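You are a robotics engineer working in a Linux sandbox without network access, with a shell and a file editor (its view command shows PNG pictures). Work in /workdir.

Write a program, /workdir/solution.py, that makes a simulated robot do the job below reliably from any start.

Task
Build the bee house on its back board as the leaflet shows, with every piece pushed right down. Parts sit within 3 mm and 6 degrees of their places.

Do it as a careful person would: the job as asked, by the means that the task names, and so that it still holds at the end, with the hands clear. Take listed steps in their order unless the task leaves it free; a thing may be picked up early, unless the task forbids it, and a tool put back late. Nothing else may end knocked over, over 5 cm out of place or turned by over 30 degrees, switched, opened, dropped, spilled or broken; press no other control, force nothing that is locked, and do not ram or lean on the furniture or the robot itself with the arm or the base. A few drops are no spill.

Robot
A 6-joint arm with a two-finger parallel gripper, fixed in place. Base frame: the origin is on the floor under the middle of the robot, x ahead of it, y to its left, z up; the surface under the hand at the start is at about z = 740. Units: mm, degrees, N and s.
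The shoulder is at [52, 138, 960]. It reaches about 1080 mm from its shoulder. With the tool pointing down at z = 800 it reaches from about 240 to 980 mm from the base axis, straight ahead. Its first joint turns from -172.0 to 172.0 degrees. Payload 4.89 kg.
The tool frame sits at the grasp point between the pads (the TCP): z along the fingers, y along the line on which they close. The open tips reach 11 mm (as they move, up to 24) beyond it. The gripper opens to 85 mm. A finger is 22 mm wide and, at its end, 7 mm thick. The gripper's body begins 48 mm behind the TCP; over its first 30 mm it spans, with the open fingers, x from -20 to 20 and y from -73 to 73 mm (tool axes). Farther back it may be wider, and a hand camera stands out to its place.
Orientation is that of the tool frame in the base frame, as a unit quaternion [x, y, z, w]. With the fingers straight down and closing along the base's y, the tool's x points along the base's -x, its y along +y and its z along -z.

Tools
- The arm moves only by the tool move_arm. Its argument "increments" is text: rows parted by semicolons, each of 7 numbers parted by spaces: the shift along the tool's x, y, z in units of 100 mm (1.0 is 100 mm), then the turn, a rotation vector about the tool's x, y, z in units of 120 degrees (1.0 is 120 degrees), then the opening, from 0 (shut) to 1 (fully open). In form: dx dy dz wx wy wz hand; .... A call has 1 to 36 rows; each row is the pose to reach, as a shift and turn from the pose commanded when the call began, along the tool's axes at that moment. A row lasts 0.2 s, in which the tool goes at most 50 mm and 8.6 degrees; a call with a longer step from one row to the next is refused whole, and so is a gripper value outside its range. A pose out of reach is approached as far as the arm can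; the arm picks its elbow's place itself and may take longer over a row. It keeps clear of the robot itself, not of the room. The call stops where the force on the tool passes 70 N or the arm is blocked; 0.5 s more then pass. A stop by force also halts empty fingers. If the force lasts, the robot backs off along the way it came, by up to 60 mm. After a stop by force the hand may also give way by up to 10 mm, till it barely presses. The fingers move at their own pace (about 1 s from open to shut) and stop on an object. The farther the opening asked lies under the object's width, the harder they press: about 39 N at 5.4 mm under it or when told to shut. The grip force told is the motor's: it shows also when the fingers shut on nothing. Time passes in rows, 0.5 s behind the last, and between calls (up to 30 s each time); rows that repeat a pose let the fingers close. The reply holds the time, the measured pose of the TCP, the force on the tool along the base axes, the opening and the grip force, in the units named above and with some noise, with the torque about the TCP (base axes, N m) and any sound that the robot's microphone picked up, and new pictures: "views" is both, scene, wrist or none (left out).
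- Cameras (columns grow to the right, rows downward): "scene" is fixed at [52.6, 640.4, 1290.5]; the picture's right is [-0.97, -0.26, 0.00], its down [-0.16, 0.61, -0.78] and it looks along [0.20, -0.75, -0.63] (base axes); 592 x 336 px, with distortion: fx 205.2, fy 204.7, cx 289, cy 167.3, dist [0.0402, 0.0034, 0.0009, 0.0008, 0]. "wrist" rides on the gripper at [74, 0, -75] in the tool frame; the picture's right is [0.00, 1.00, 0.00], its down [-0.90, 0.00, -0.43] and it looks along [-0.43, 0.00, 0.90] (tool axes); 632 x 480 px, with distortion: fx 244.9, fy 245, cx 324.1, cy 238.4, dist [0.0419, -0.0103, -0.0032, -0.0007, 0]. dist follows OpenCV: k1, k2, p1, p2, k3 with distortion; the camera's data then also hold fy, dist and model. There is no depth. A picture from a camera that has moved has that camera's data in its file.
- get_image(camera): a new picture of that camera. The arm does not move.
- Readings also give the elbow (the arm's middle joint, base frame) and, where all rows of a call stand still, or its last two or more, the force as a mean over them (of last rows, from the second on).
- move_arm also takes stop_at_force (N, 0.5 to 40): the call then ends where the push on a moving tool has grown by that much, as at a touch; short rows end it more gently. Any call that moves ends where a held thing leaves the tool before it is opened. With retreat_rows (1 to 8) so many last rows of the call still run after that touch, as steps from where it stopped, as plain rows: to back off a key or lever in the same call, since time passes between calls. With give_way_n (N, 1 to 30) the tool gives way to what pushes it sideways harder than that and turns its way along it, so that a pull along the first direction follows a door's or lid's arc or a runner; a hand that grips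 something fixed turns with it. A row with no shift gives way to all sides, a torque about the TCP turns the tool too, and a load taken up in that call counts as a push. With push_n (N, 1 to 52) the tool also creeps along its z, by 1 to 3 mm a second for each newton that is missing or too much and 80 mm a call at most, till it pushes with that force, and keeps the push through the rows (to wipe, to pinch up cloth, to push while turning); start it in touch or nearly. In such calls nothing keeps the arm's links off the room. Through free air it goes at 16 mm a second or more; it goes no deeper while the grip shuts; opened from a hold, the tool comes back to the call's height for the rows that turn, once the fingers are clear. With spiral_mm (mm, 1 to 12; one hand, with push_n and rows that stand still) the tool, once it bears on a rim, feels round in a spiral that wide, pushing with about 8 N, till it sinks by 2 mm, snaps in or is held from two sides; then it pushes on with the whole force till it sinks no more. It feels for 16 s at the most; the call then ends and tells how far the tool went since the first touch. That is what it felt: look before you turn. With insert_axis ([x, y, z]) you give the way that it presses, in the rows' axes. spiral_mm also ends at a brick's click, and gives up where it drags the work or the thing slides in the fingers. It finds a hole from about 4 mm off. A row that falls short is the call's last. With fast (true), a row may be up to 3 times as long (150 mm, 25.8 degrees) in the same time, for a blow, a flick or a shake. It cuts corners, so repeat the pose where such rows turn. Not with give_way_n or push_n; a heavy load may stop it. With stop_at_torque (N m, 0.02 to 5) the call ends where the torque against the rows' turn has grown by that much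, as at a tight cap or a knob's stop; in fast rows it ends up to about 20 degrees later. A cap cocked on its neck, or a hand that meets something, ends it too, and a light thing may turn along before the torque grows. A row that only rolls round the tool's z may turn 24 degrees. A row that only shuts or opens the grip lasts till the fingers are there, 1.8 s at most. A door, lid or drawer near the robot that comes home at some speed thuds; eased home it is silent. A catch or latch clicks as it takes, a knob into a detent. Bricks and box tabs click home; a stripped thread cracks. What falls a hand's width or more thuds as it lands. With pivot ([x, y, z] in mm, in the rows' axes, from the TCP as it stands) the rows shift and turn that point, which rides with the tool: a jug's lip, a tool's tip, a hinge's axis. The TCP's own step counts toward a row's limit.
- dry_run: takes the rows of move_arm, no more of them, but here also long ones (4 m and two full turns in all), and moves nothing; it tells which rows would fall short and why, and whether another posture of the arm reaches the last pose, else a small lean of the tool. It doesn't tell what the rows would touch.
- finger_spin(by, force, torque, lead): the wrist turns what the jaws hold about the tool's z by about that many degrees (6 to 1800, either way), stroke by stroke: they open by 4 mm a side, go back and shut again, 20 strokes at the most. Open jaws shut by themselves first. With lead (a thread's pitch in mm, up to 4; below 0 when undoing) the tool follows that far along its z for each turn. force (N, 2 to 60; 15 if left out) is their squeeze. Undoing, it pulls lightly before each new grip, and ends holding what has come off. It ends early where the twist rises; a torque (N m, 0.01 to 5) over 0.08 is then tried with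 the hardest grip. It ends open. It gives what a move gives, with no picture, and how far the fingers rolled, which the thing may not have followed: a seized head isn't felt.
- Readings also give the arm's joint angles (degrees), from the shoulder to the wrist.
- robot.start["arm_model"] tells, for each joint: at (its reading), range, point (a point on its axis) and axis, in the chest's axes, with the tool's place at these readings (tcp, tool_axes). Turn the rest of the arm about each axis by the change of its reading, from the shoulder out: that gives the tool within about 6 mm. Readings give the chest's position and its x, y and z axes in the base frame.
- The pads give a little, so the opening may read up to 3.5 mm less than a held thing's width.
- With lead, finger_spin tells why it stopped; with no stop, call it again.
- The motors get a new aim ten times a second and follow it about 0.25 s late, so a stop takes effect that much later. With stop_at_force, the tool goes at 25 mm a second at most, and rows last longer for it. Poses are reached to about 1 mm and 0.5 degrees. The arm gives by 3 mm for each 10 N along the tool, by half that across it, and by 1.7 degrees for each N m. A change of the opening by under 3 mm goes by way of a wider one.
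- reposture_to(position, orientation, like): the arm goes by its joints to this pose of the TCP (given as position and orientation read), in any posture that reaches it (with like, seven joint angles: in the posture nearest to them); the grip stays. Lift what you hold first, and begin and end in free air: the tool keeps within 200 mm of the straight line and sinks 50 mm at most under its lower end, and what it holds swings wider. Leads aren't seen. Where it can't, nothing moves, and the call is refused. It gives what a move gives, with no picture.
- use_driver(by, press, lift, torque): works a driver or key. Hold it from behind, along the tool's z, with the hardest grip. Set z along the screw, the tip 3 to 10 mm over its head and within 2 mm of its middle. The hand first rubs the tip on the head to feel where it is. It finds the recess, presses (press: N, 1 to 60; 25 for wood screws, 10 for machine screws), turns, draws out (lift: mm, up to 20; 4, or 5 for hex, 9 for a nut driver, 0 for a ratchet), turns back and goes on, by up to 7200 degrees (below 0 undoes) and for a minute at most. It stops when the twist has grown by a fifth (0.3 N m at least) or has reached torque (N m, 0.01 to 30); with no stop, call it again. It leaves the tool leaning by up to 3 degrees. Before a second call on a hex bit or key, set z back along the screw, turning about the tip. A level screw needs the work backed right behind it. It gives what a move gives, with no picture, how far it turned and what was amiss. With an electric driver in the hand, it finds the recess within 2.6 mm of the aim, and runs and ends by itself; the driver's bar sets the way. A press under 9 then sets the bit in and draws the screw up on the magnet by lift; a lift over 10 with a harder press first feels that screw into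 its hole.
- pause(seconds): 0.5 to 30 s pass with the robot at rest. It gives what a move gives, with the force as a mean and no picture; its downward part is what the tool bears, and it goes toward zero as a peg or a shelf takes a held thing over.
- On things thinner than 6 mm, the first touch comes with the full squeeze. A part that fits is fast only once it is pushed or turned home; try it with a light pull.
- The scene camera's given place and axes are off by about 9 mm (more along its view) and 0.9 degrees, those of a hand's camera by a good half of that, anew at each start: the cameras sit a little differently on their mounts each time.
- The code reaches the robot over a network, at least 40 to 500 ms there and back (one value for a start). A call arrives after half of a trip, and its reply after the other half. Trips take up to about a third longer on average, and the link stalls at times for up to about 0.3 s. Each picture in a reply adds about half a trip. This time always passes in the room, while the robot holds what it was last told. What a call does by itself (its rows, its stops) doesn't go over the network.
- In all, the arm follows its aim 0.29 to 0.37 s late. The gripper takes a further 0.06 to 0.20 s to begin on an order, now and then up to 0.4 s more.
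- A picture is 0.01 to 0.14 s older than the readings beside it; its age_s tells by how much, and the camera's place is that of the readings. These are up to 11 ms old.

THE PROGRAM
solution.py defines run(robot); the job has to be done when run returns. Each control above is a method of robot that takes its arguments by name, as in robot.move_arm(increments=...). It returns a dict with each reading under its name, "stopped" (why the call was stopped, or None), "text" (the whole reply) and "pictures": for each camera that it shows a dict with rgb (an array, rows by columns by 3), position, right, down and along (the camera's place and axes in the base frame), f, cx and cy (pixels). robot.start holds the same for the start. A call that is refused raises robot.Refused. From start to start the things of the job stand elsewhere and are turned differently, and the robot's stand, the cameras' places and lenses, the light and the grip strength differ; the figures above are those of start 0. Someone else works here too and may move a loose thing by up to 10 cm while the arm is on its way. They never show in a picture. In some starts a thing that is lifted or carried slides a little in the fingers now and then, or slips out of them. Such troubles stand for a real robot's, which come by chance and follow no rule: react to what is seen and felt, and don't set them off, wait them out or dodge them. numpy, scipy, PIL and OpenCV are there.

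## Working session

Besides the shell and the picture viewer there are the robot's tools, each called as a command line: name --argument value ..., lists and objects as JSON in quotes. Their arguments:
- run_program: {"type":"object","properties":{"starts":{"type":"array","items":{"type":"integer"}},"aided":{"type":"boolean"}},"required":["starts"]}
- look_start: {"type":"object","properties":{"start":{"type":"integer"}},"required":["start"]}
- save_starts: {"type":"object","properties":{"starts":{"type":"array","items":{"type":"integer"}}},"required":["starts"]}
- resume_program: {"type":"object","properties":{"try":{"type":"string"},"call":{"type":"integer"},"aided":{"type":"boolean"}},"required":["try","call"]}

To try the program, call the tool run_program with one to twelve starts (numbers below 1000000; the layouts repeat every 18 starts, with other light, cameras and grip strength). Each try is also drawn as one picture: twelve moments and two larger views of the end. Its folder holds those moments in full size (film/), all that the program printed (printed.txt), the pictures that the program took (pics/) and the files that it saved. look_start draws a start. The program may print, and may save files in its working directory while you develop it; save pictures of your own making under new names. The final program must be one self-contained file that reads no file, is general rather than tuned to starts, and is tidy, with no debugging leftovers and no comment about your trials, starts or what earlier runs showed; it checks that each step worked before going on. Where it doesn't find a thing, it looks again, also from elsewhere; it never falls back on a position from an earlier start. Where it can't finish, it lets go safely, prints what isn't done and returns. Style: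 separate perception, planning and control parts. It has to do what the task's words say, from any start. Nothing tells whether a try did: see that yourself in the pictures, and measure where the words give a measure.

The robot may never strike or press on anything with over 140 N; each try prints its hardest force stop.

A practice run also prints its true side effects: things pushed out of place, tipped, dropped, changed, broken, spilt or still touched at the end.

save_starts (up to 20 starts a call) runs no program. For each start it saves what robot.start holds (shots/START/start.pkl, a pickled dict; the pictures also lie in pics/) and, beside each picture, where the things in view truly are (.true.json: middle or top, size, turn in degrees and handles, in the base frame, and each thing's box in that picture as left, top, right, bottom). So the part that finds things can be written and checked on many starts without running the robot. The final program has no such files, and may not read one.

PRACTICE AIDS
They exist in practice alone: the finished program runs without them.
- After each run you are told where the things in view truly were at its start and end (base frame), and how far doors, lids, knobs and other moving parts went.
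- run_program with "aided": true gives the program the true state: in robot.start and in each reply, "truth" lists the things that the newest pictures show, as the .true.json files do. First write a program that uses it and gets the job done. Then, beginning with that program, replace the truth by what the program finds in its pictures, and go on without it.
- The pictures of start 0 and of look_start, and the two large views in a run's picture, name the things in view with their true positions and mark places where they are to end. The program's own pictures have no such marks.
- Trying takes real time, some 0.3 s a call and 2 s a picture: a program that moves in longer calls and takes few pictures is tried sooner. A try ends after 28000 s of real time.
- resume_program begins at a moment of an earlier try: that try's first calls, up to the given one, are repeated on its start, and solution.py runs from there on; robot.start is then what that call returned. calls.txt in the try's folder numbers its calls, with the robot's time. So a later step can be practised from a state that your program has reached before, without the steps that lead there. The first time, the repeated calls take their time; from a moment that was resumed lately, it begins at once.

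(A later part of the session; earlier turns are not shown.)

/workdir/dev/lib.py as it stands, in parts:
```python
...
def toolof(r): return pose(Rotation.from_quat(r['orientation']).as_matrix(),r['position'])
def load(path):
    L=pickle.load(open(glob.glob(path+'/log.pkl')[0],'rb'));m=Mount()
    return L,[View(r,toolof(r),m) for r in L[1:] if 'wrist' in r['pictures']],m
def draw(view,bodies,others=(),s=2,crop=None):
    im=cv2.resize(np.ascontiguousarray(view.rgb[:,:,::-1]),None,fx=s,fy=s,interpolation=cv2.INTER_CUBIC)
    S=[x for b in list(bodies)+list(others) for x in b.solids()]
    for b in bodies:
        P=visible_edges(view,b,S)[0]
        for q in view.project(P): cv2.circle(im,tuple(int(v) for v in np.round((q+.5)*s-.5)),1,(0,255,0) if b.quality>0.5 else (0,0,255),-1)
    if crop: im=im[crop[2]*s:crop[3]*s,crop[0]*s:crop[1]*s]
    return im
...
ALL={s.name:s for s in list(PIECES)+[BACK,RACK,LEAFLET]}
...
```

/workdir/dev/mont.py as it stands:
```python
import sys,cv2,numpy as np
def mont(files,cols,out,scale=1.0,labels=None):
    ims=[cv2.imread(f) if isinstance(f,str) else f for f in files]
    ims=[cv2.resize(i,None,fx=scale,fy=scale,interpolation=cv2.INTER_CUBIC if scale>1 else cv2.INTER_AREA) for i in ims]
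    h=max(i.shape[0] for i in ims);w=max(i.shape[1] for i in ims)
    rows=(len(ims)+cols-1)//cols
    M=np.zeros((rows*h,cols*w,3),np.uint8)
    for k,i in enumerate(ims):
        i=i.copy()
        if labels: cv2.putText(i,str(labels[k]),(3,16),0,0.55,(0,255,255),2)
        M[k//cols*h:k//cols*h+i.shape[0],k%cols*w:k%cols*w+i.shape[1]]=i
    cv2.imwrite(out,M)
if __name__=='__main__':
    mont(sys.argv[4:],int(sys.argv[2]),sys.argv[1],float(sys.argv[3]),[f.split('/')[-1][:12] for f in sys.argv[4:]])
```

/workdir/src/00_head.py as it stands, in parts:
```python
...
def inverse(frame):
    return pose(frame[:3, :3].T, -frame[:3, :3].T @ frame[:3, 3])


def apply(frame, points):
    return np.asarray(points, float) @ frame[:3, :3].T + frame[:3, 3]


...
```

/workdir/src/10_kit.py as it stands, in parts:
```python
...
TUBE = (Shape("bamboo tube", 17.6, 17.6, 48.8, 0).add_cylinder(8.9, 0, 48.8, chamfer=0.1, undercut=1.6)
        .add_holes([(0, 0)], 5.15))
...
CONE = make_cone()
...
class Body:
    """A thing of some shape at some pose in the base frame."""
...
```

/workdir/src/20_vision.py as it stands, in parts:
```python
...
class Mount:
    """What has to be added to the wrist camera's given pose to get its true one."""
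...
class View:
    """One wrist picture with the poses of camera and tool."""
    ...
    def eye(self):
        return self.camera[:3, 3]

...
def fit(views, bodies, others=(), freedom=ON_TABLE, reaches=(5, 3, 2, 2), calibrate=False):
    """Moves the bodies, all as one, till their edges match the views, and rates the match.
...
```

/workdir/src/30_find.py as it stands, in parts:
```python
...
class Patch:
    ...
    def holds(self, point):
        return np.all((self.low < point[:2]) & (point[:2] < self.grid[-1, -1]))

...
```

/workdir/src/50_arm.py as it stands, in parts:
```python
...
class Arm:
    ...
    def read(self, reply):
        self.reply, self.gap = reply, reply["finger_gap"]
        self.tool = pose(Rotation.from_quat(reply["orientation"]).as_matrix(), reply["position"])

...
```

```bash
cd /workdir && cat src/60_job.py
```

```text
# ======================================================================================
# The job
# ======================================================================================

PUSH = 9.0          # the force with which pieces are pushed down
SEATED = 1.8        # a piece that is felt no higher than this over its place is right down
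MOST_EFFORTS = 14   # for each step


class Setback(Exception):
    """Things are not as they were thought to be around a place, which has to be looked at."""

    def __init__(self, what, place):
        super().__init__(what)
        self.place = place


class Builder:
    """Carries out the leaflet's steps."""

    def __init__(self, robot):
        self.arm, self.scene = Arm(robot), Scene()
        self.held, self.hold, self.width = None, None, None     # the piece in hand, its pose there, its width
        self.failed_spots = [np.zeros(2)]
        self.searches, self.last_trouble = 0, None

    # Moving and looking

    @property
    def load(self):
        """Points of the held piece in the tool's frame."""
        return Body(self.held.shape, self.hold).hull() if self.held else np.zeros((0, 3))

    @property
    def in_hand(self):
        return [self.held] if self.held else []

    def track_load(self):
        """Follows the held piece, and notices when it has left the hand."""
        if self.held:
            self.held.frame = self.arm.tool @ self.hold
            if self.arm.gap < min(self.width - 6, 0.7 * self.width) or "left the tool" in self.arm.reply["text"]:
                piece, self.held = Body(self.held.shape, self.arm.just_before() @ self.hold), None
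                self.arm.set_opening(self.arm.gap + 10)
                self.arm.follow(line(self.arm.aim, shifted(self.arm.aim, 70 * UP), 16))
                raise Setback(f"the {piece.shape.name} slipped out", piece.middle)

    def travel(self, goal, opening=None):
        """Goes to a pose over the things on the table, and returns the view from there."""
        arm = self.arm
        if opening is not None and not self.held:
            if raised(arm.aim, self.load, self.scene.ceiling)[2, 3] > arm.aim[2, 3] + 10:
                self.rise()
            arm.opening = opening
        arrived = arm.follow(route(arm.aim, goal, self.load, self.scene, 32 if self.held else 46), look=True)
        self.track_load()
        if not arrived:
            raise Setback("the arm was stopped on its way", arm.tool[:3, 3])
        return arm.view()

    def rise(self, opening=None):
        """Goes straight up till hand and load are over everything, after setting the opening if one is given."""
        arm = self.arm
        arm.opening = arm.opening if opening is None else opening
        top = raised(arm.aim, self.load, self.scene.ceiling)
        near = shifted(arm.aim, min(top[2, 3] - arm.aim[2, 3], 24) * UP)
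        arm.follow([arm.aim] + line(arm.aim, near, 8) + line(near, top, 16), look=True)
        self.track_load()
        return arm.view()

    def views_of_places(self, places, distance=270):
        """Views of places on the table, each given as x, y and the tool's yaw and pitch."""
        tools = [viewpoint(np.array([x, y, self.scene.table + 25]), distance, self.scene, self.load, *turns)
                 for x, y, *turns in places]
        return [self.travel(tool, FULL_GAP) for tool in tools if tool is not None]

    def views_from_all_round(self, body, distance):
        turns = ((0, 20), (80, 0), (130, 5), (0, -12), (-60, 5), (-120, 0))
        return self.views_of_places([(*body.middle[:2], *each) for each in turns], distance)

    def survey(self):
        """Looks over the table, calibrates the camera and finds the kit."""
        scene, views = Scene(), []
        for x, pitch, ys in ((430, -8, range(700, -501, -200)), (740, 0, range(-500, 701, 200))):
            for y in ys:
                tool = tool_pose((x, y, NOMINAL_TABLE + 260), lean=(0, -pitch, 0))
                while not reachable(tool):
                    tool = shifted(tool, (-10, 0, 0))
                views.append(self.travel(tool))
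        calibrate_on_fingers(views)
        if not scene.find_back_board(views):
            raise Setback("the back board is not found", None)
        views += self.views_from_all_round(scene.back, 260)
        if not scene.calibrate(views):
            raise Setback("the back board is not seen clearly", None)
        scene.find_all(views)
        self.scene = scene
        if scene.missing():
            far = self.views_of_places([(950, y) for y in range(700, -601, -185)], 300)
            scene.update(views + far, Patch(*WORKPLACE))

    def search(self, place=None):
        """Brings the scene up to date around a place, or else all over the table."""
        if place is None:
            rows = [[(x, y) for y in range(-550, 751, 185)] for x in (400, 580, 760, 940)]
            places = [each for count, row in enumerate(rows) for each in row[::-1 if count % 2 else 1]]
            patch = Patch(*WORKPLACE)
        else:
            self.searches += 1
            spokes = ring(90 + 30 * (self.searches % 2), 18, *place[:2])
            places, patch = spokes[self.searches % 3::3], Patch.around(place, 230)
        views = self.views_of_places(places)
        self.scene.update(views, patch, self.held)
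        self.scene.find_strays(views, patch, self.held, thorough=place is not None)

    # Taking and putting

    def approach(self, piece, aim, opening):
        """Goes over a pose in a piece's frame, and makes sure that the piece and its neighbours are still there."""
        scene, tool = self.scene, piece.frame @ aim
        view = self.travel(raised(shifted(tool, -70 * tool[:3, 2]), self.load, scene.ceiling), opening)
        if not scene.shows([view], piece, least=0.52 if piece.shape in ROUND + (RIDGE,) else GOOD_MATCH):
            raise Setback(f"the {piece.shape.name} is not where it was", piece.middle)
        for other in scene.loose:
            if other is not piece and np.linalg.norm(other.middle - piece.middle) < 200 and scene.gone([view], other):
                raise Setback(f"the {other.shape.name} is not where it was", other.middle)
        if np.linalg.norm(scene.back.middle - piece.middle) < 220 and scene.follow_house([view]) is False:
            raise Setback("the house is not where it was", scene.back.middle)
        return piece.frame @ aim

    def take(self, plan):
        """Picks a piece up."""
        arm, scene, piece, grasp = self.arm, self.scene, plan.piece, plan.grasp
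        tool = self.approach(piece, grasp.take, plan.gap)
        closing = (piece.frame @ grasp.hold)[:3, 1]
        near, nearer = (shifted(tool, away * unit(UP - closing[2] * closing)) for away in (30, 16))
        above = raised(near, self.load, scene.ceiling - 12)
        if lean_of(tool) > 5:
            arm.follow(line(arm.aim, above, 15))
        if not arm.feel_through([above, near, nearer], [tool]):
            raise Setback(f"the hand touched something at the {piece.shape.name}", piece.middle)
        arm.set_opening(0)
        if abs(arm.gap - grasp.width + 1) > 4.5:
            arm.set_opening(plan.gap)
            raise Setback(f"the fingers missed the {piece.shape.name}", piece.middle)
        miss = (inverse(tool) @ arm.tool)[:3, 3]
        self.held, self.hold, self.width = piece, shifted(inverse(grasp.hold), -miss * (1, 0, 1)), arm.gap
        scene.loose.remove(piece)

    def drag(self, plan):
        """Pulls a piece over the table, with the shut fingers on its top."""
        arm = self.arm
        tool = self.approach(plan.piece, plan.touch, FULL_GAP)
        arm.set_opening(0)
        if not arm.feel([raised(tool, self.load, self.scene.ceiling - 12), shifted(tool, -10 * UP)], 3):
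            arm.push_down([arm.aim] * 3 + line(arm.aim, shifted(arm.aim, plan.shift), 4), PUSH)
        self.rise()
        self.search(plan.piece.middle + plan.shift / 2)

    def check_hold(self, view):
        """Measures how the piece lies in the fingers."""
        hold = measure_hold(view, self.held.shape, self.hold)
        if hold is not None:
            self.hold, self.held.frame = hold, view.tool @ hold

    def check_house(self, view, step):
        """Measures where the house is, and the part of it that takes the step's piece."""
        scene = self.scene
        if scene.follow_house([view], self.in_hand) is False:
            raise Setback("the house is not where it was", scene.back.middle)
        scene.shows([view], scene.carrier(step), self.in_hand, least=0.6, evidence=60)

    def let_go(self, opening):
        """Opens the fingers and rises; returns the view from above."""
        self.held = None
        return self.rise(opening)

    def line_up(self, step):
        """Brings the held piece over its place; returns the release there, or None if there is none."""
        scene = self.scene
        for _ in range(3):
            release = Destination.in_house(step, self.held, scene, 45).release(inverse(self.hold), self.width)
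            if not release:
                return None
            twin, put = inverse(scene.place(step)) @ release.goal, release.goal @ inverse(self.hold)
            view = self.travel(raised(put, self.load, scene.ceiling))
            self.check_hold(view)
            self.check_house(view, step)
            goal = scene.place(step) @ twin
            change = inverse(put) @ goal @ inverse(self.hold)
            if np.linalg.norm(change[:3, 3]) < 6 and np.linalg.norm(rotation_vector(change[:3, :3])) < 4:
                return release._replace(goal=goal)
        return None

    def lower(self, step, release):
        """Lowers the held piece onto its pegs or into its hole.

        Returns how high over its place it stops, or None if it has not gone on or in.
        """
        arm, put = self.arm, release.goal @ inverse(self.hold)
        aside = self.scene.carrier(step).frame[:3, :3] @ step.aside
        entry, engaged = shifted(put, step.entry * UP), put[2, 3] + max(0.45 * step.entry, release.short + 1.5)
        start = max(arm.aim[2, 3] - entry[2, 3] - 10, 16)
        if arm.feel_through([shifted(entry, aside + rise * UP) for rise in (start, 14)],
                            [shifted(entry, rise * UP) for rise in (9, 3)]):
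            arm.sync()
            arm.feel([shifted(entry, UP), shifted(put, (release.short or -5) * UP)], PUSH)
        self.track_load()
        if arm.tool[2, 3] > entry[2, 3] + 12:
            raise Setback("something is in the way in the house", self.scene.back.middle)
        if arm.tool[2, 3] > engaged:
            self.check_house(arm.look(), step)
            arm.push_down([arm.aim] * 3, PUSH, spiral_mm=4)
            self.track_load()
        return arm.tool[2, 3] - put[2, 3] if arm.tool[2, 3] < engaged else None

    def fit_held(self, step):
        """Puts the held piece into the house, or else back on the table."""
        for _ in range(2):
            release = self.line_up(step)
            height = self.lower(step, release) if release else None
            if height is not None:
                self.held.frame = release.goal
                self.scene.fitted[step.name] = self.held
                in_place = self.scene.looks_right([self.let_go(release.gap)], step)
                if not in_place or not -2.5 < height < SEATED and self.press(step) > SEATED:
                    self.inspect()
                return
        self.put_aside()

    def press(self, step):
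        """Pushes a fitted piece down with the shut fingers; returns how high it is then felt to stand."""
        arm, scene = self.arm, self.scene
        place = scene.place(step)
        top = apply(place, step.shape.height * UP) + finger_tip(0) * UP
        tool = min((tool_pose(top, yaw_of(place) + yaw) for yaw in (0, 180)), key=awkwardness)
        self.travel(raised(tool, self.load, scene.ceiling + step.entry - 12), 0)
        arm.set_opening(0)
        arm.feel([shifted(tool, -5 * UP)], PUSH)
        height = arm.tool[2, 3] - tool[2, 3]
        self.rise()
        return height

    def set_down(self, release):
        """Puts the held piece on the table."""
        arm, scene = self.arm, self.scene
        self.check_hold(self.travel(raised(release.goal @ inverse(self.hold), self.load, scene.ceiling)))
        put = release.goal @ inverse(self.hold)
        arm.feel([raised(put, self.load, scene.ceiling - 10), shifted(put, -20 * UP)], 4)
        self.track_load()
        if arm.tool[2, 3] - put[2, 3] > 11:
            self.failed_spots.append(release.goal[:2, 3])
            raise Setback("something is in the way on the table", release.goal[:3, 3])
        self.held.frame = shifted(release.goal, (arm.tool - put)[:3, 3] * (1, 1, 0))
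        scene.loose.append(self.held)
        self.let_go(release.gap)

    def put_aside(self):
        """Puts the held piece on the table, as nearly standing as the grip allows."""
        for turns, spot in itertools.product(range(3), free_spots(self.held, self.scene, self.failed_spots)):
            destination = Destination.on_table(spot, self.held, self.scene, turns)
            release = destination.release(inverse(self.hold), self.width)
            if release:
                return self.set_down(release)
        self.put_anyhow()

    def put_anyhow(self):
        """Lowers the held piece at a free spot, just as it lies in the fingers, and lets it go when it touches."""
        arm, scene = self.arm, self.scene
        spot = free_spots(self.held, scene, self.failed_spots)[0]
        self.travel(raised(shifted(arm.aim, spot - self.held.middle), self.load, scene.ceiling))
        arm.feel([shifted(arm.aim, (scene.table - scene.ceiling - 20) * UP)], 4)
        self.let_go(self.width + 20)
        raise Setback("a piece was put down anyhow", spot)

    # The steps

    def advance(self, step, attempt):
        """Does the next thing that the step needs."""
        scene = self.scene
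        if self.held:
            return self.fit_held(step) if self.held.shape is step.shape else self.put_aside()
        pieces = ([body for body in scene.loose if scene.in_the_way(body, step)]
                  or [body for body in scene.loose if body.shape is step.shape])
        if not pieces:
            return self.search((None, scene.back.middle, self.last_trouble)[attempt % 3])
        plan = cheapest(plan_fitting(piece, step, scene) for piece in pieces if piece.shape is step.shape)
        if plan:
            self.take(plan)
            return self.fit_held(step)
        plan = plan_rearranging(pieces, scene, self.failed_spots)
        if plan:
            self.take(plan)
            return self.set_down(plan.release)
        plan = cheapest(plan_drag(piece, scene) for piece in pieces)
        return self.drag(plan) if plan else self.search(pieces[0].middle)

    def inspect(self):
        """Looks at the house from all round, pushes down what stands high and gives up what sits wrongly.

        Tells whether all was in order.
        """
        scene, in_order = self.scene, True
        views = self.views_from_all_round(scene.back, 230)
        if not scene.follow_house(views):
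            raise Setback("the house is not where it was", scene.back.middle)
        steps = [step for step in STEPS if step.name in scene.fitted]
        for step in [step for step in steps if step is steps[-1] or step.shape not in BUILT_IN]:
            if not scene.find_fitted(views, step):
                del scene.fitted[step.name]
                raise Setback(f"the {step.name} is not in its place", scene.back.middle)
            error = scene.error(step)
            if error.aside > 3.5 or error.spin > 5 or error.high > step.entry - 4:
                scene.loose.append(scene.fitted.pop(step.name))
                in_order = False
            elif error.high > SEATED and self.press(step) > SEATED:
                in_order = False
        return in_order

    def build(self):
        """Builds the house; tells whether it was seen to be complete."""
        efforts, doubtful = collections.Counter(), None
        while True:
            step = next((step for step in STEPS if step.name not in self.scene.fitted), None)
            name = "survey" if not self.scene.back else step.name if step else "inspection"
            efforts[name] += 1
            if efforts[name] > MOST_EFFORTS:
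                return False
            try:
                place, doubtful = doubtful, None
                if not self.scene.back:
                    self.survey()
                elif place is not None:
                    self.search(place)
                elif step:
                    self.advance(step, efforts[name])
                elif self.inspect():
                    return True
            except Setback as setback:
                print(f"{name}: {setback}")
                doubtful = self.last_trouble = setback.place

    def withdraw(self):
        """Puts down what is still held, and takes the hand well clear."""
        for _ in range(4):
            try:
                if self.held:
                    self.put_aside()
                self.travel(tool_pose((430, 100, self.scene.table + 260)), FULL_GAP)
                return
            except Setback as setback:
                print(f"withdrawing: {setback}")


def run(robot):
    builder = Builder(robot)
    complete = builder.build()
    builder.withdraw()
    left = [step.name for step in STEPS if step.name not in builder.scene.fitted]
    print("The bee house is built." if complete else f"Not done: {', '.join(left) or 'the last check'}.")
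```

```bash
cd /workdir && cat dev/lib.py dev/trace.py dev/drop.py dev/build.py dev/t24.py dev/tv.sh dev/show.py; ls; ls tries 2>/dev/null | tail -30
```

```text
import glob,pickle,sys,time
sys.path.insert(0,'/workdir/dev')
for _f in sorted(glob.glob('/workdir/src/*.py')): exec(compile(open(_f).read(),_f,'exec'))
from mont import mont
def note(*a): print('   #',*a)
np.set_printoptions(precision=2,suppress=True,linewidth=200)
def toolof(r): return pose(Rotation.from_quat(r['orientation']).as_matrix(),r['position'])
def load(path):
    L=pickle.load(open(glob.glob(path+'/log.pkl')[0],'rb'));m=Mount()
    return L,[View(r,toolof(r),m) for r in L[1:] if 'wrist' in r['pictures']],m
def draw(view,bodies,others=(),s=2,crop=None):
    im=cv2.resize(np.ascontiguousarray(view.rgb[:,:,::-1]),None,fx=s,fy=s,interpolation=cv2.INTER_CUBIC)
    S=[x for b in list(bodies)+list(others) for x in b.solids()]
    for b in bodies:
        P=visible_edges(view,b,S)[0]
        for q in view.project(P): cv2.circle(im,tuple(int(v) for v in np.round((q+.5)*s-.5)),1,(0,255,0) if b.quality>0.5 else (0,0,255),-1)
    if crop: im=im[crop[2]*s:crop[3]*s,crop[0]*s:crop[1]*s]
    return im
SH={'bee house back board':BACK,**{s.name:s for s in PIECES}}
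def truth_bodies(T):
    out=[]
    for t in T:
        if t['name'] not in SH: continue
        s=SH[t['name']];f=flat_pose(*t['centre'][:2],t['foot_top_z'][0],t['yaw'])
        if s is BACK: f=f@flat_pose(0,-115,0)
        out.append(Body(s,f))
    return out
def loadp(path):
    f=open(glob.glob(path+'/log.pks')[0],'rb');L=[]
    while True:
        try: L.append(pickle.load(f))
        except Exception: break
    return L
def getview(L,n,m): return View(L[n],toolof(L[n]),m)
def pics(L): return [i for i,r in enumerate(L) if i and 'wrist' in r.get('pictures',{})]
def calib(L,n=20,ns=14):
    m=Mount();V=[getview(L,i,m) for i in pics(L)[:n]]
    calibrate_on_fingers(V[:ns])
    B=[b for b in truth_bodies(L[0]['truth'])]
    fit(V,B,reaches=(6,4,3,2,2),calibrate=True)
    return m,V,B
def crop(L,n,box=(200,130,450,400),s=2.4):
    im=np.ascontiguousarray(np.asarray(L[n]['pictures']['wrist']['rgb'])[box[1]:box[3],box[0]:box[2],2::-1])
    im=cv2.resize(im,None,fx=s,fy=s,interpolation=cv2.INTER_CUBIC);cv2.putText(im,str(n),(5,22),0,0.8,(0,255,255),2);return im
def tr(L,n,name):
    return [(t['centre'],t['tilt'],t['yaw']) for t in L[n].get('truth',[]) if name in t['name']]
import os
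def mount_of(run):
    L=loadp(run);m=Mount();f=glob.glob(run)[0]+'/mount.pkl'
    if os.path.exists(f): m.correction,table,back=pickle.load(open(f,'rb'))
    else:
        V=[getview(L,i,m) for i in pics(L)[:20]];calibrate_on_fingers(V[:14]);sc=Scene()
        sc.back=[b for b in truth_bodies(L[0]['truth']) if b.shape is BACK][0];sc.calibrate(V)
        table,back=sc.table,sc.back.frame;pickle.dump((m.correction,table,back),open(f,'wb'))
    return L,m,table,back
def events(run): return pickle.load(open(glob.glob(run)[0]+'/events.pkl','rb'))
def run_of(run):
    L=loadp(run);E=events(run);m=Mount();m.correction=[e for e in E if e['kind']=='survey'][-1]['mount']
    return L,E,m
ALL={s.name:s for s in list(PIECES)+[BACK,RACK,LEAFLET]}
def scene_of(st):
    sc=Scene();sc.table=st['table'];sc.back=Body(BACK,st['back']);sc.trodden=st['trodden']
    sc.fitted={k:Body([s for s in STEPS if s.name==k][0].shape,f) for k,f in st['fitted'].items()}
    sc.loose=[Body(ALL[n],f) for n,f in st['loose']];sc.fixtures=[Body(ALL[n],f) for n,f in st['fixtures']]
    sc.tints={ALL[n]:v for n,v in st.get('tints',{}).items()}
    return sc
def held_truth(L,n,name):
    T=toolof(L[n]);c=[t for t in L[n].get('truth',[]) if t['name']==name]
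    if not c: return None
    t=min(c,key=lambda t:np.linalg.norm(np.array(t['centre'])-T[:3,3]))
    return apply(inverse(T),t['centre']),t['tilt']


import pickle as _pk, time as _time
class _Traced:
    def __init__(s, r):
        s.r = r; s.start = r.start; s.Refused = r.Refused; s.f = open('trace.txt', 'w'); s.n = 0
        s.pk = open('log.pks', 'wb'); _pk.dump(r.start, s.pk)
    def __getattr__(s, name):
        def call(**kw):
            try: rep = getattr(s.r, name)(**kw)
            except s.Refused as e:
                note('REFUSED', e); raise
            s.n += 1
            opts = {k: v for k, v in kw.items() if k not in ('increments', 'views', 'camera', 'insert_axis')}
            rows = kw.get('increments', '').split(';')
            extra = [l for l in rep['text'].split('\n') if l.split(':')[0] not in ('time', 'position', 'orientation', 'ft_force', 'mean force', 'ft_torque', 'finger_gap', 'grasp_force', 'joint angles', 'elbow', 'chest position', 'chest axes', "joints allow a turn about the tool's z of")]
            s.f.write(f"{s.n} t={rep.get('time')} n={len(rows)} {opts} p={rep.get('position')} F={rep.get('ft_force')} gap={rep.get('finger_gap')} g={rep.get('grasp_force')} {(rep.get('stopped') or '')[:60]} {' | '.join(e for e in extra if not e.startswith('stopped'))[:200]}\n"); s.f.flush()
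            d = dict(rep); d['n'] = s.n; _pk.dump(d, s.pk); s.pk.flush()
            return rep
        return call
def note(*a):
    _T.f.write('   # ' + ' '.join(f'{x:.2f}' if isinstance(x, float) else str(x) for x in a).replace('np.float64', '') + '\n'); _T.f.flush()
_EV = []
def _event(kind, **kw):
    _EV.append(dict(kind=kind, n=_T.n, **kw)); _pk.dump(_EV, open('events.pkl', 'wb'))
def _wrap(owner, name, before=None, after=None):
    f = owner[name] if isinstance(owner, dict) else getattr(owner, name)
    def g(*a, **k):
        b = before(*a, **k) if before else None
        r = f(*a, **k)
        if after: after(b, r, *a, **k)
        return r
    if isinstance(owner, dict): owner[name] = g
    else: setattr(owner, name, g)
def _state(sc):
    return dict(table=sc.table, back=sc.back.frame, fitted={k: b.frame for k, b in sc.fitted.items()}, loose=[(b.shape.name, b.frame) for b in sc.loose], fixtures=[(b.shape.name, b.frame) for b in sc.fixtures], trodden=sc.trodden, tints={k.name: v for k, v in sc.tints.items()})
_wrap(Setback, '__init__', lambda s, w, p: note('SETBACK', w, p))
_wrap(Builder, 'survey', None, lambda b, r, s: (note('survey', s.scene.table, s.arm.mount.correction[:3, 3], dict((k.name, n) for k, n in s.scene.missing().items()), [b.shape.name for b in s.scene.fixtures], min(b.quality for b in s.scene.loose)), _event('survey', mount=s.arm.mount.correction, scene=_state(s.scene))))
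_wrap(Builder, 'advance', lambda s, st, *a: (note('=====', st.name), _event('advance', step=st.name, scene=_state(s.scene))))
_wrap(Builder, 'search', lambda s, p=None: (_event('search', place=p, scene=_state(s.scene), held=s.held and (s.held.shape.name, s.hold)), set(map(id, s.scene.loose)))[1], lambda b, r, s, p=None: note('searched', p, 'missing', dict((k.name, n) for k, n in s.scene.missing(s.held).items()), 'new', [(x.shape.name, x.middle, round(angle_between(x.frame[:3, 2], UP)), round(x.quality, 2)) for x in s.scene.loose if id(x) not in b], 'house', s.scene.back.middle))
_wrap(Builder, 'take', lambda s, p: (note('plan', p.piece.shape.name, p.piece.middle, 'hold', p.grasp.hold[:3, 3], 'lean', lean_of(p.piece.frame @ p.grasp.take), 'gap', p.gap, 'to', p.release.goal[:3, 3], np.array(p.release[1:]), p.cost), p.piece.frame)[1],
      lambda b, r, s, p: (note('took', 'moved', (p.piece.frame - b)[:3, 3], 'q', p.piece.quality, 'miss', (s.hold - inverse(p.grasp.hold))[:3, 3]), _event('took', shape=p.piece.shape.name, hold=s.hold)))
_wrap(globals(), 'measure_hold', None, lambda b, r, v, p, h: (note('hold', *(('NOT SEEN',) if r is None else (apply(r, p.height / 2 * UP) - apply(h, p.height / 2 * UP), rotation_vector(r[:3, :3] @ h[:3, :3].T)))), _event('hold', shape=p.name, before=h, after=r)))
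_wrap(Builder, 'check_house', lambda s, v, st: s.scene.place(st), lambda b, r, s, v, st: note('place', (s.scene.place(st) - b)[:3, 3], yaw_of(s.scene.place(st)) - yaw_of(b), 'carrier q', s.scene.carrier(st).quality, s.scene.carrier(st).evidence))
_wrap(Scene, 'match_house', None, lambda b, r, *a, **k: r[1] < 0.65 and note('house q', r[1], sum(x.evidence for x in r[0])))
_wrap(Builder, 'lower', None, lambda b, r, s, st, rel: note('lowered', r, (s.arm.tool - rel.goal @ inverse(s.hold))[:3, 3]))
_wrap(Scene, 'looks_right', None, lambda b, r, s, v, st: note('after', r, np.array(s.error(st)), s.fitted[st.name].quality))
_wrap(Scene, 'find_fitted', None, lambda b, r, s, v, st: note('inspect', st.name, r, np.array(s.error(st)), s.fitted[st.name].quality))
_wrap(Scene, 'shows', None, lambda b, r, s, v, body, *a, **k: r or body.shape in (BACK, BLOCK) or note('not shown', body.shape.name, body.middle, body.quality, body.evidence))
_wrap(Builder, 'press', None, lambda b, r, s, st: note('pressed', st.name, r))
_wrap(Builder, 'set_down', lambda s, r: note('set down', r.goal[:3, 3]))
_wrap(Builder, 'drag', lambda s, p: note('DRAG', p.piece.shape.name, p.piece.middle, p.shift))
_run = run
def run(robot):
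    global _T
    np.set_printoptions(precision=2, suppress=True, linewidth=200)
    _T = _Traced(robot)
    try: _run(_T); print('calls', _T.n)
    except Exception:
        import traceback; note(traceback.format_exc()); print(traceback.format_exc()[-600:])


# dev only: lets go of carried pieces at random moments
_DROP = dict(left=5, armed=False, rng=None)
_CHANCE = {'pine cone': 0.7, 'nesting block': 0.3, 'bamboo tube': 0.13, 'drilled log': 0.35, 'ridge post': 0.45}
def _arm_drop(b, r, s, p):
    if _DROP['rng'] is None:
        _DROP['rng'] = np.random.default_rng(int(abs(s.scene.back.middle).sum() * 1000))
    upright = turns_needed(p.piece.shape, p.piece.frame) == 0
    _DROP['armed'] = _DROP['left'] > 0 and upright and _DROP['rng'].random() < _CHANCE.get(p.piece.shape.name, 0.28)
_wrap(Builder, 'take', None, _arm_drop)
def _move_arm(s, **kw):
    rows = kw['increments'].split(';')
    drop = _DROP['armed'] and len(rows) > 8 and len(kw) == 2 and float(rows[0].split()[-1]) == 0
    if drop:
        _DROP['armed'] = False; _DROP['left'] -= 1
        k = int(_DROP['rng'].integers(3, len(rows) - 1))
        rows = (rows + rows[-1:] * 8)[:k + 8]
        for i in (k, k + 1, k + 2):
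            rows[i] = ' '.join(rows[i].split()[:6] + [f'{min((s.gap + 16) / 85, 1):.4f}'])
        kw['increments'] = ';'.join(rows)
        note('INJECTED DROP at row', k)
    rep = s.__getattr__('move_arm')(**kw)
    s.gap = rep['finger_gap']
    if drop: rep = dict(rep, stopped='left the tool', text=rep['text'] + ' left the tool')
    return rep
_Traced.move_arm = _move_arm
import glob,sys
open('/workdir/solution.py','w').write(''.join(open(f).read() for f in sorted(glob.glob('/workdir/src/*.py')))+''.join(open(f).read() for f in sys.argv[1:]))
exec(open('/workdir/dev/lib.py').read())
# collects all logged holds
out=[]
for r in sorted(glob.glob('runs/01[13]_*')):
    if not os.path.exists(r+'/events.pkl'): continue
    try: L,E,m=run_of(r)
    except Exception: continue
    for e in E:
        if e['kind']=='hold':
            d=L[e['n']];T=toolof(d);c=[t for t in d.get('truth',[]) if t['name']==e['shape']]
            c=min(c,key=lambda t:np.linalg.norm(np.array(t['centre'])-T[:3,3])) if c else None
            if c and np.linalg.norm(np.array(c['centre'])-T[:3,3])>110: c=None
            d={k:d[k] for k in('pictures','finger_gap','position','orientation')}
            out.append((r[5:],e['n'],e['shape'],e['before'],e['after'],d,m.correction,c))
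    for n,d in enumerate(L):
        if r.endswith('63') and 170<n<240:
            for t in d.get('truth',[]):
                if 'cone' in t['name']: print(n,t['centre'],t['tilt'],t['yaw'])
pickle.dump(out,open('dev/holds.pkl','wb'));print(len(out))
#!/bin/bash
# tv.sh RUN FROMCALL TOCALL : notes and stops only
awk -v a=$2 -v b=$3 '/^[0-9]/{n=$1; if(n>=a&&n<=b&&($0~/stopped|push_n|heard/)) print substr($0,1,150); next} n>=a&&n<=b{ if($0!~/# (hold|place|took|house q 0\.[56]|inspect .* True)/) print n substr($0,4,210)}' /workdir/runs/$1*/trace.txt
# show.py RUN out n1 n2 ... [box]: montage of wrist pictures
exec(open('/workdir/dev/lib.py').read())
L=loadp('runs/'+sys.argv[1]);ims=[]
for n in map(int,sys.argv[2:]):
    if 'wrist' in L[n].get('pictures',{}): ims.append(crop(L,n,(0,0,632,480),1.0))
mont(ims,3,'dev/a.png')
dev
pics
runs
shots
solution.py
src
start0
```

```bash
cd /workdir && cat > dev/t25.py <<'EOF'
exec(open('/workdir/dev/lib.py').read())
H=pickle.load(open('dev/holds.pkl','rb'))
by=collections.defaultdict(list)
for run,n,name,before,after,d,corr,t in H:
    m=Mount();m.correction=corr;v=View(d,toolof(d),m);shape=ALL[name]
    spin = np.array([1, 1.5, 1]) * {CONE: 0, TUBE: 1 - np.abs(before[:3, 2])}.get(shape, 1)
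    piece = Body(shape, v.tool @ before)
    q = fit([v], [piece], freedom=np.kron(np.eye(2), v.tool[:3, :3]) @ np.diag([3, 1, 3, *spin]))
    err=None if t is None else apply(inverse(v.tool),piece.middle)-apply(inverse(v.tool),t['centre'])
    by[name].append((q,piece.evidence,run,n,err))
for k,l in by.items():
    l.sort(key=lambda x:x[0]);print(k,len(l),np.percentile([x[0] for x in l],[10,50,90]),np.percentile([x[1] for x in l],[0,50,100]))
    for x in l[:5]: print('    ',round(x[0],2),round(x[1]),x[2:])
EOF
python3 dev/t25.py
```

```text
nesting block 19 [0.66 0.75 0.82] [143.9 158.7 177.4]
     0.65 174 ('011_start49', 93, array([ 1.07, -1.76,  0.18]))
     0.65 167 ('013_start69', 36, array([-0.69,  0.36, -1.46]))
     0.66 155 ('013_start63', 36, array([-1.28,  0.65, -0.12]))
     0.67 161 ('013_start64', 75, array([-1.42,  0.96, -0.55]))
     0.69 177 ('013_start67', 50, array([-0.55,  0.64, -0.52]))
bamboo tube 139 [0.62 0.86 0.98] [ 5.4 17.5 35.8]
     0.17 5 ('013_start65', 104, array([-0.7 , -0.24, -0.12]))
     0.35 9 ('011_start59', 73, array([-0.05,  0.43, -0.43]))
     0.43 18 ('013_start62', 69, array([-1.26,  0.19,  4.31]))
     0.44 8 ('011_start59', 42, array([-0.89, -1.04, -1.34]))
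     0.45 27 ('011_start49', 131, array([ 1.2 , -1.18,  0.66]))
drilled log 48 [0.34 1.   1.  ] [43.2 61.2 77. ]
     0.21 65 ('013_start68', 205, None)
     0.22 70 ('013_start67', 153, None)
     0.23 64 ('013_start68', 198, None)
     0.25 66 ('013_start68', 193, None)
     0.33 65 ('013_start67', 137, None)
pine cone 14 [0.61 0.67 0.78] [20.  29.5 36. ]
     0.61 36 ('011_start49', 210, None)
     0.61 31 ('011_start54', 121, None)
     0.61 31 ('013_start63', 248, None)
     0.65 31 ('011_start52', 129, None)
     0.66 29 ('011_start53', 117, None)
shelf board 14 [0.78 0.86 0.96] [24.2 30.2 34.2]
     0.32 30 ('011_start49', 219, array([ 0.74, -0.11, -1.28]))
     0.77 30 ('011_start57', 143, array([ 0.42, -0.81, -0.45]))
     0.78 30 ('013_start65', 200, array([ 0.12,  0.44, -0.51]))
     0.82 30 ('011_start51', 142, array([-0.7 ,  0.85,  0.33]))
     0.82 30 ('011_start59', 177, array([ 0.14,  1.08, -1.37]))
floor board 10 [0.87 0.96 1.  ] [33.  34.2 38. ]
     0.86 33 ('011_start59', 190, array([-0.87,  0.27,  0.26]))
     0.87 34 ('013_start65', 213, array([ 0.65,  0.11, -0.35]))
     0.92 33 ('011_start61', 148, array([-0.39,  1.18,  0.63]))
     0.96 34 ('011_start51', 155, array([0.46, 0.91, 0.74]))
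     0.96 35 ('011_start57', 156, array([0.62, 0.1 , 0.7 ]))
side board 24 [0.82 0.89 0.96] [24.2 26.8 31. ]
     0.63 24 ('011_start59', 212, array([-0.17, -0.47,  0.33]))
     0.73 25 ('011_start61', 170, array([ 0.51,  0.14, -1.71]))
     0.82 28 ('011_start57', 191, array([-0.14,  0.28,  0.4 ]))
     0.82 25 ('011_start59', 203, array([-0.53,  0.08,  2.04]))
     0.83 26 ('013_start63', 298, array([-0.45,  0.23, -0.94]))
ridge post 15 [0.14 0.78 0.96] [ 4.4 14.5 22.5]
     0.13 4 ('011_start54', 181, array([-1.2 , -0.65,  0.16]))
     0.13 4 ('011_start61', 180, array([-0.37, -0.36, -0.33]))
     0.16 5 ('011_start53', 183, array([-0.94,  0.05, -0.6 ]))
     0.33 8 ('011_start59', 221, array([-2.2 , -0.1 ,  1.26]))
     0.52 9 ('011_start47', 214, array([-1.14,  0.45,  0.12]))
roof board 33 [0.35 0.89 1.  ] [ 9.  32.2 34.6]
     0.29 28 ('013_start63', 330, array([-0.07,  0.72,  6.69]))
     0.29 28 ('013_start63', 348, array([-2.21,  0.24,  4.92]))
     0.33 28 ('013_start63', 343, array([-1.98,  0.47,  4.52]))
     0.34 28 ('013_start63', 361, array([-1.11,  0.87,  6.14]))
     0.38 28 ('013_start63', 366, array([-2.12, -0.09,  5.04]))
```

```bash
cd /workdir && cat > dev/t26.py <<'EOF'
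exec(open('/workdir/dev/lib.py').read())
H=pickle.load(open('dev/holds.pkl','rb'))
ims=[]
for run,n,name,before,after,d,corr,t in H:
    if (run,n) in [('013_start68',205),('013_start67',153),('013_start67',137),('011_start49',219),('013_start63',330),('013_start63',366),('013_start65',104),('011_start54',181),('013_start62',69)]:
        m=Mount();m.correction=corr;v=View(d,toolof(d),m);shape=ALL[name]
        b=Body(shape,v.tool@before);b.quality=1
        im=draw(v,[b],s=2,crop=(200,180,450,440));cv2.putText(im,f'{run} {n}',(5,22),0,0.7,(0,255,255),2);ims.append(im)
mont(ims,3,'dev/a.png')
EOF
python3 dev/t26.py
```

```text
Traceback (most recent call last):
  File "/workdir/dev/t26.py", line 9, in <module>
    mont(ims,3,'dev/a.png')
    ~~~~^^^^^^^^^^^^^^^^^^^
  File "/workdir/dev/mont.py", line 4, in mont
    ims=[cv2.resize(i,None,fx=scale,fy=scale,interpolation=cv2.INTER_CUBIC if scale>1 else cv2.INTER_AREA) for i in ims]
         ~~~~~~~~~~^^^^^^^^^^^^^^^^^^^^^^^^^^^^^^^^^^^^^^^^^^^^^^^^^^^^^^^^^^^^^^^^^^^^^^^^^^^^^^^^^^^^^^^
cv2.error: OpenCV(4.12.0) /io/opencv/modules/imgproc/src/resize.cpp:4208: error: (-215:Assertion failed) !ssize.empty() in function 'resize'
```

View /workdir/dev/a.png

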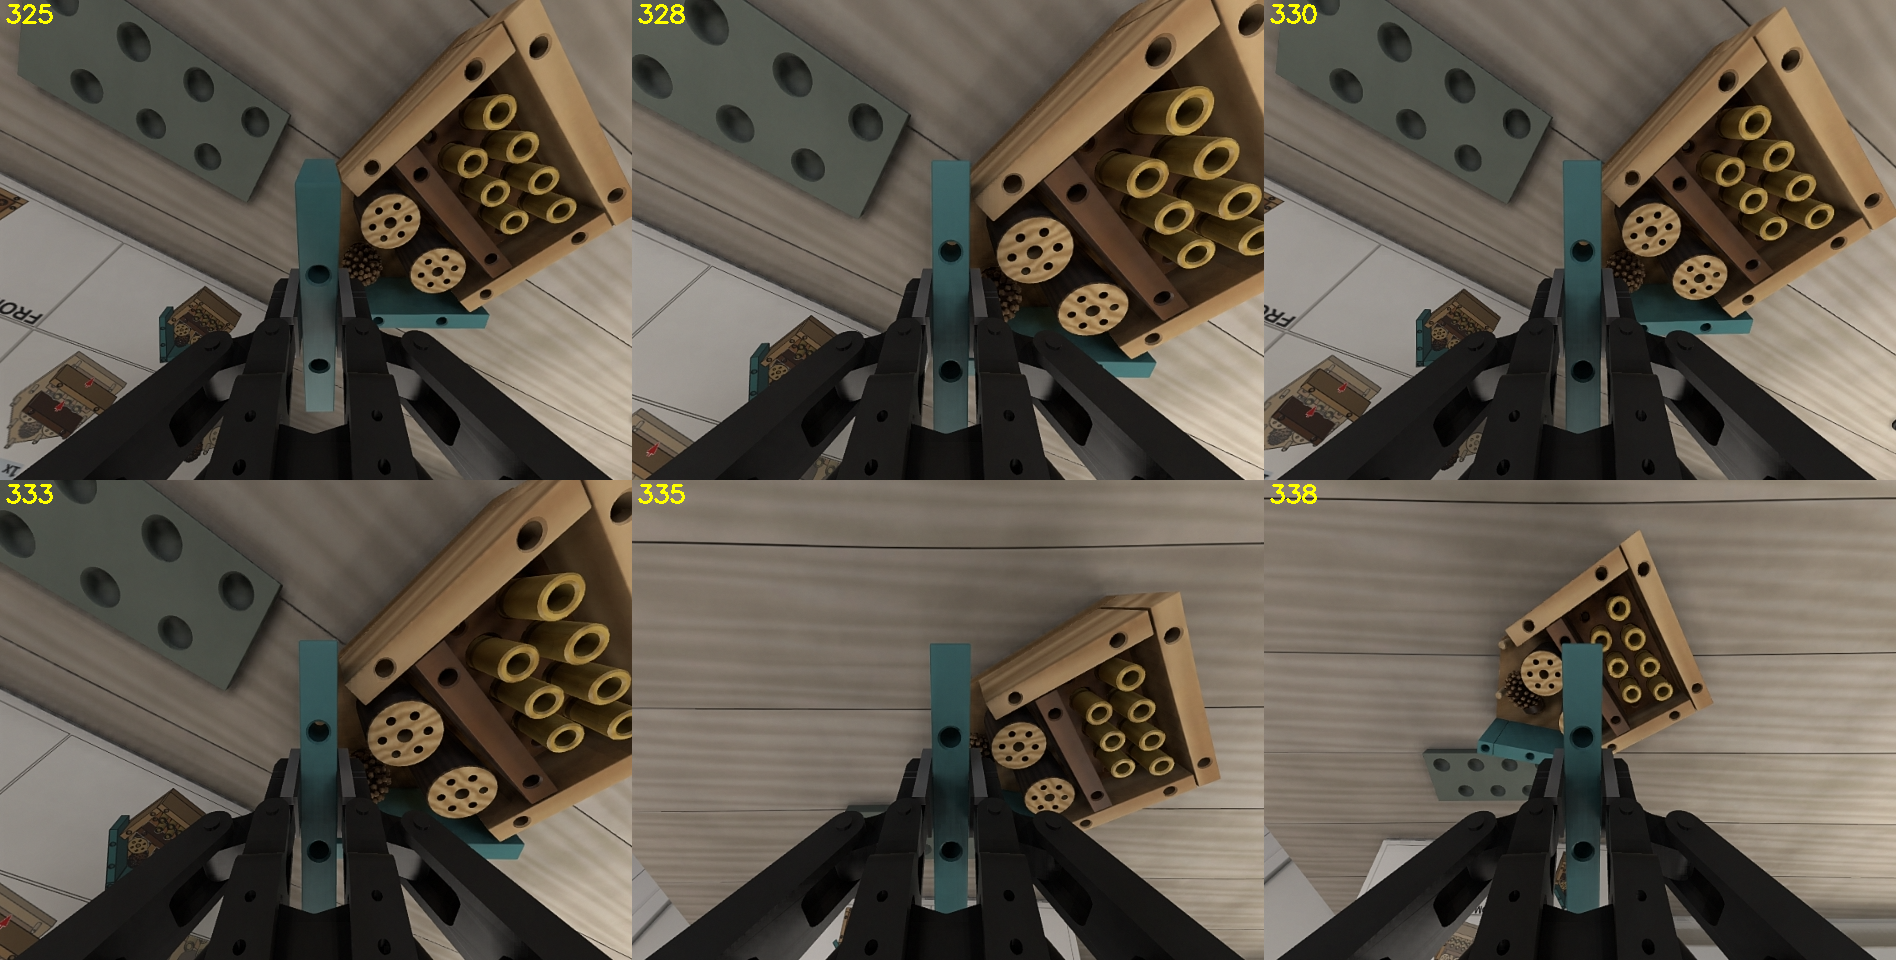

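```bash
cd /workdir && cat dev/mont.py; grep -n "def draw" -A8 dev/lib.py | head -12; sed -i 's/crop=(200,180,450,440)/crop=(200,450,150,420)/' dev/t26.py; python3 dev/t26.py
```

```text
import sys,cv2,numpy as np
def mont(files,cols,out,scale=1.0,labels=None):
    ims=[cv2.imread(f) if isinstance(f,str) else f for f in files]
    ims=[cv2.resize(i,None,fx=scale,fy=scale,interpolation=cv2.INTER_CUBIC if scale>1 else cv2.INTER_AREA) for i in ims]
    h=max(i.shape[0] for i in ims);w=max(i.shape[1] for i in ims)
    rows=(len(ims)+cols-1)//cols
    M=np.zeros((rows*h,cols*w,3),np.uint8)
    for k,i in enumerate(ims):
        i=i.copy()
        if labels: cv2.putText(i,str(labels[k]),(3,16),0,0.55,(0,255,255),2)
        M[k//cols*h:k//cols*h+i.shape[0],k%cols*w:k%cols*w+i.shape[1]]=i
    cv2.imwrite(out,M)
if __name__=='__main__':
    mont(sys.argv[4:],int(sys.argv[2]),sys.argv[1],float(sys.argv[3]),[f.split('/')[-1][:12] for f in sys.argv[4:]])
11:def draw(view,bodies,others=(),s=2,crop=None):
12-    im=cv2.resize(np.ascontiguousarray(view.rgb[:,:,::-1]),None,fx=s,fy=s,interpolation=cv2.INTER_CUBIC)
13-    S=[x for b in list(bodies)+list(others) for x in b.solids()]
14-    for b in bodies:
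15-        P=visible_edges(view,b,S)[0]
16-        for q in view.project(P): cv2.circle(im,tuple(int(v) for v in np.round((q+.5)*s-.5)),1,(0,255,0) if b.quality>0.5 else (0,0,255),-1)
17-    if crop: im=im[crop[2]*s:crop[3]*s,crop[0]*s:crop[1]*s]
18-    return im
19-SH={'bee house back board':BACK,**{s.name:s for s in PIECES}}
```

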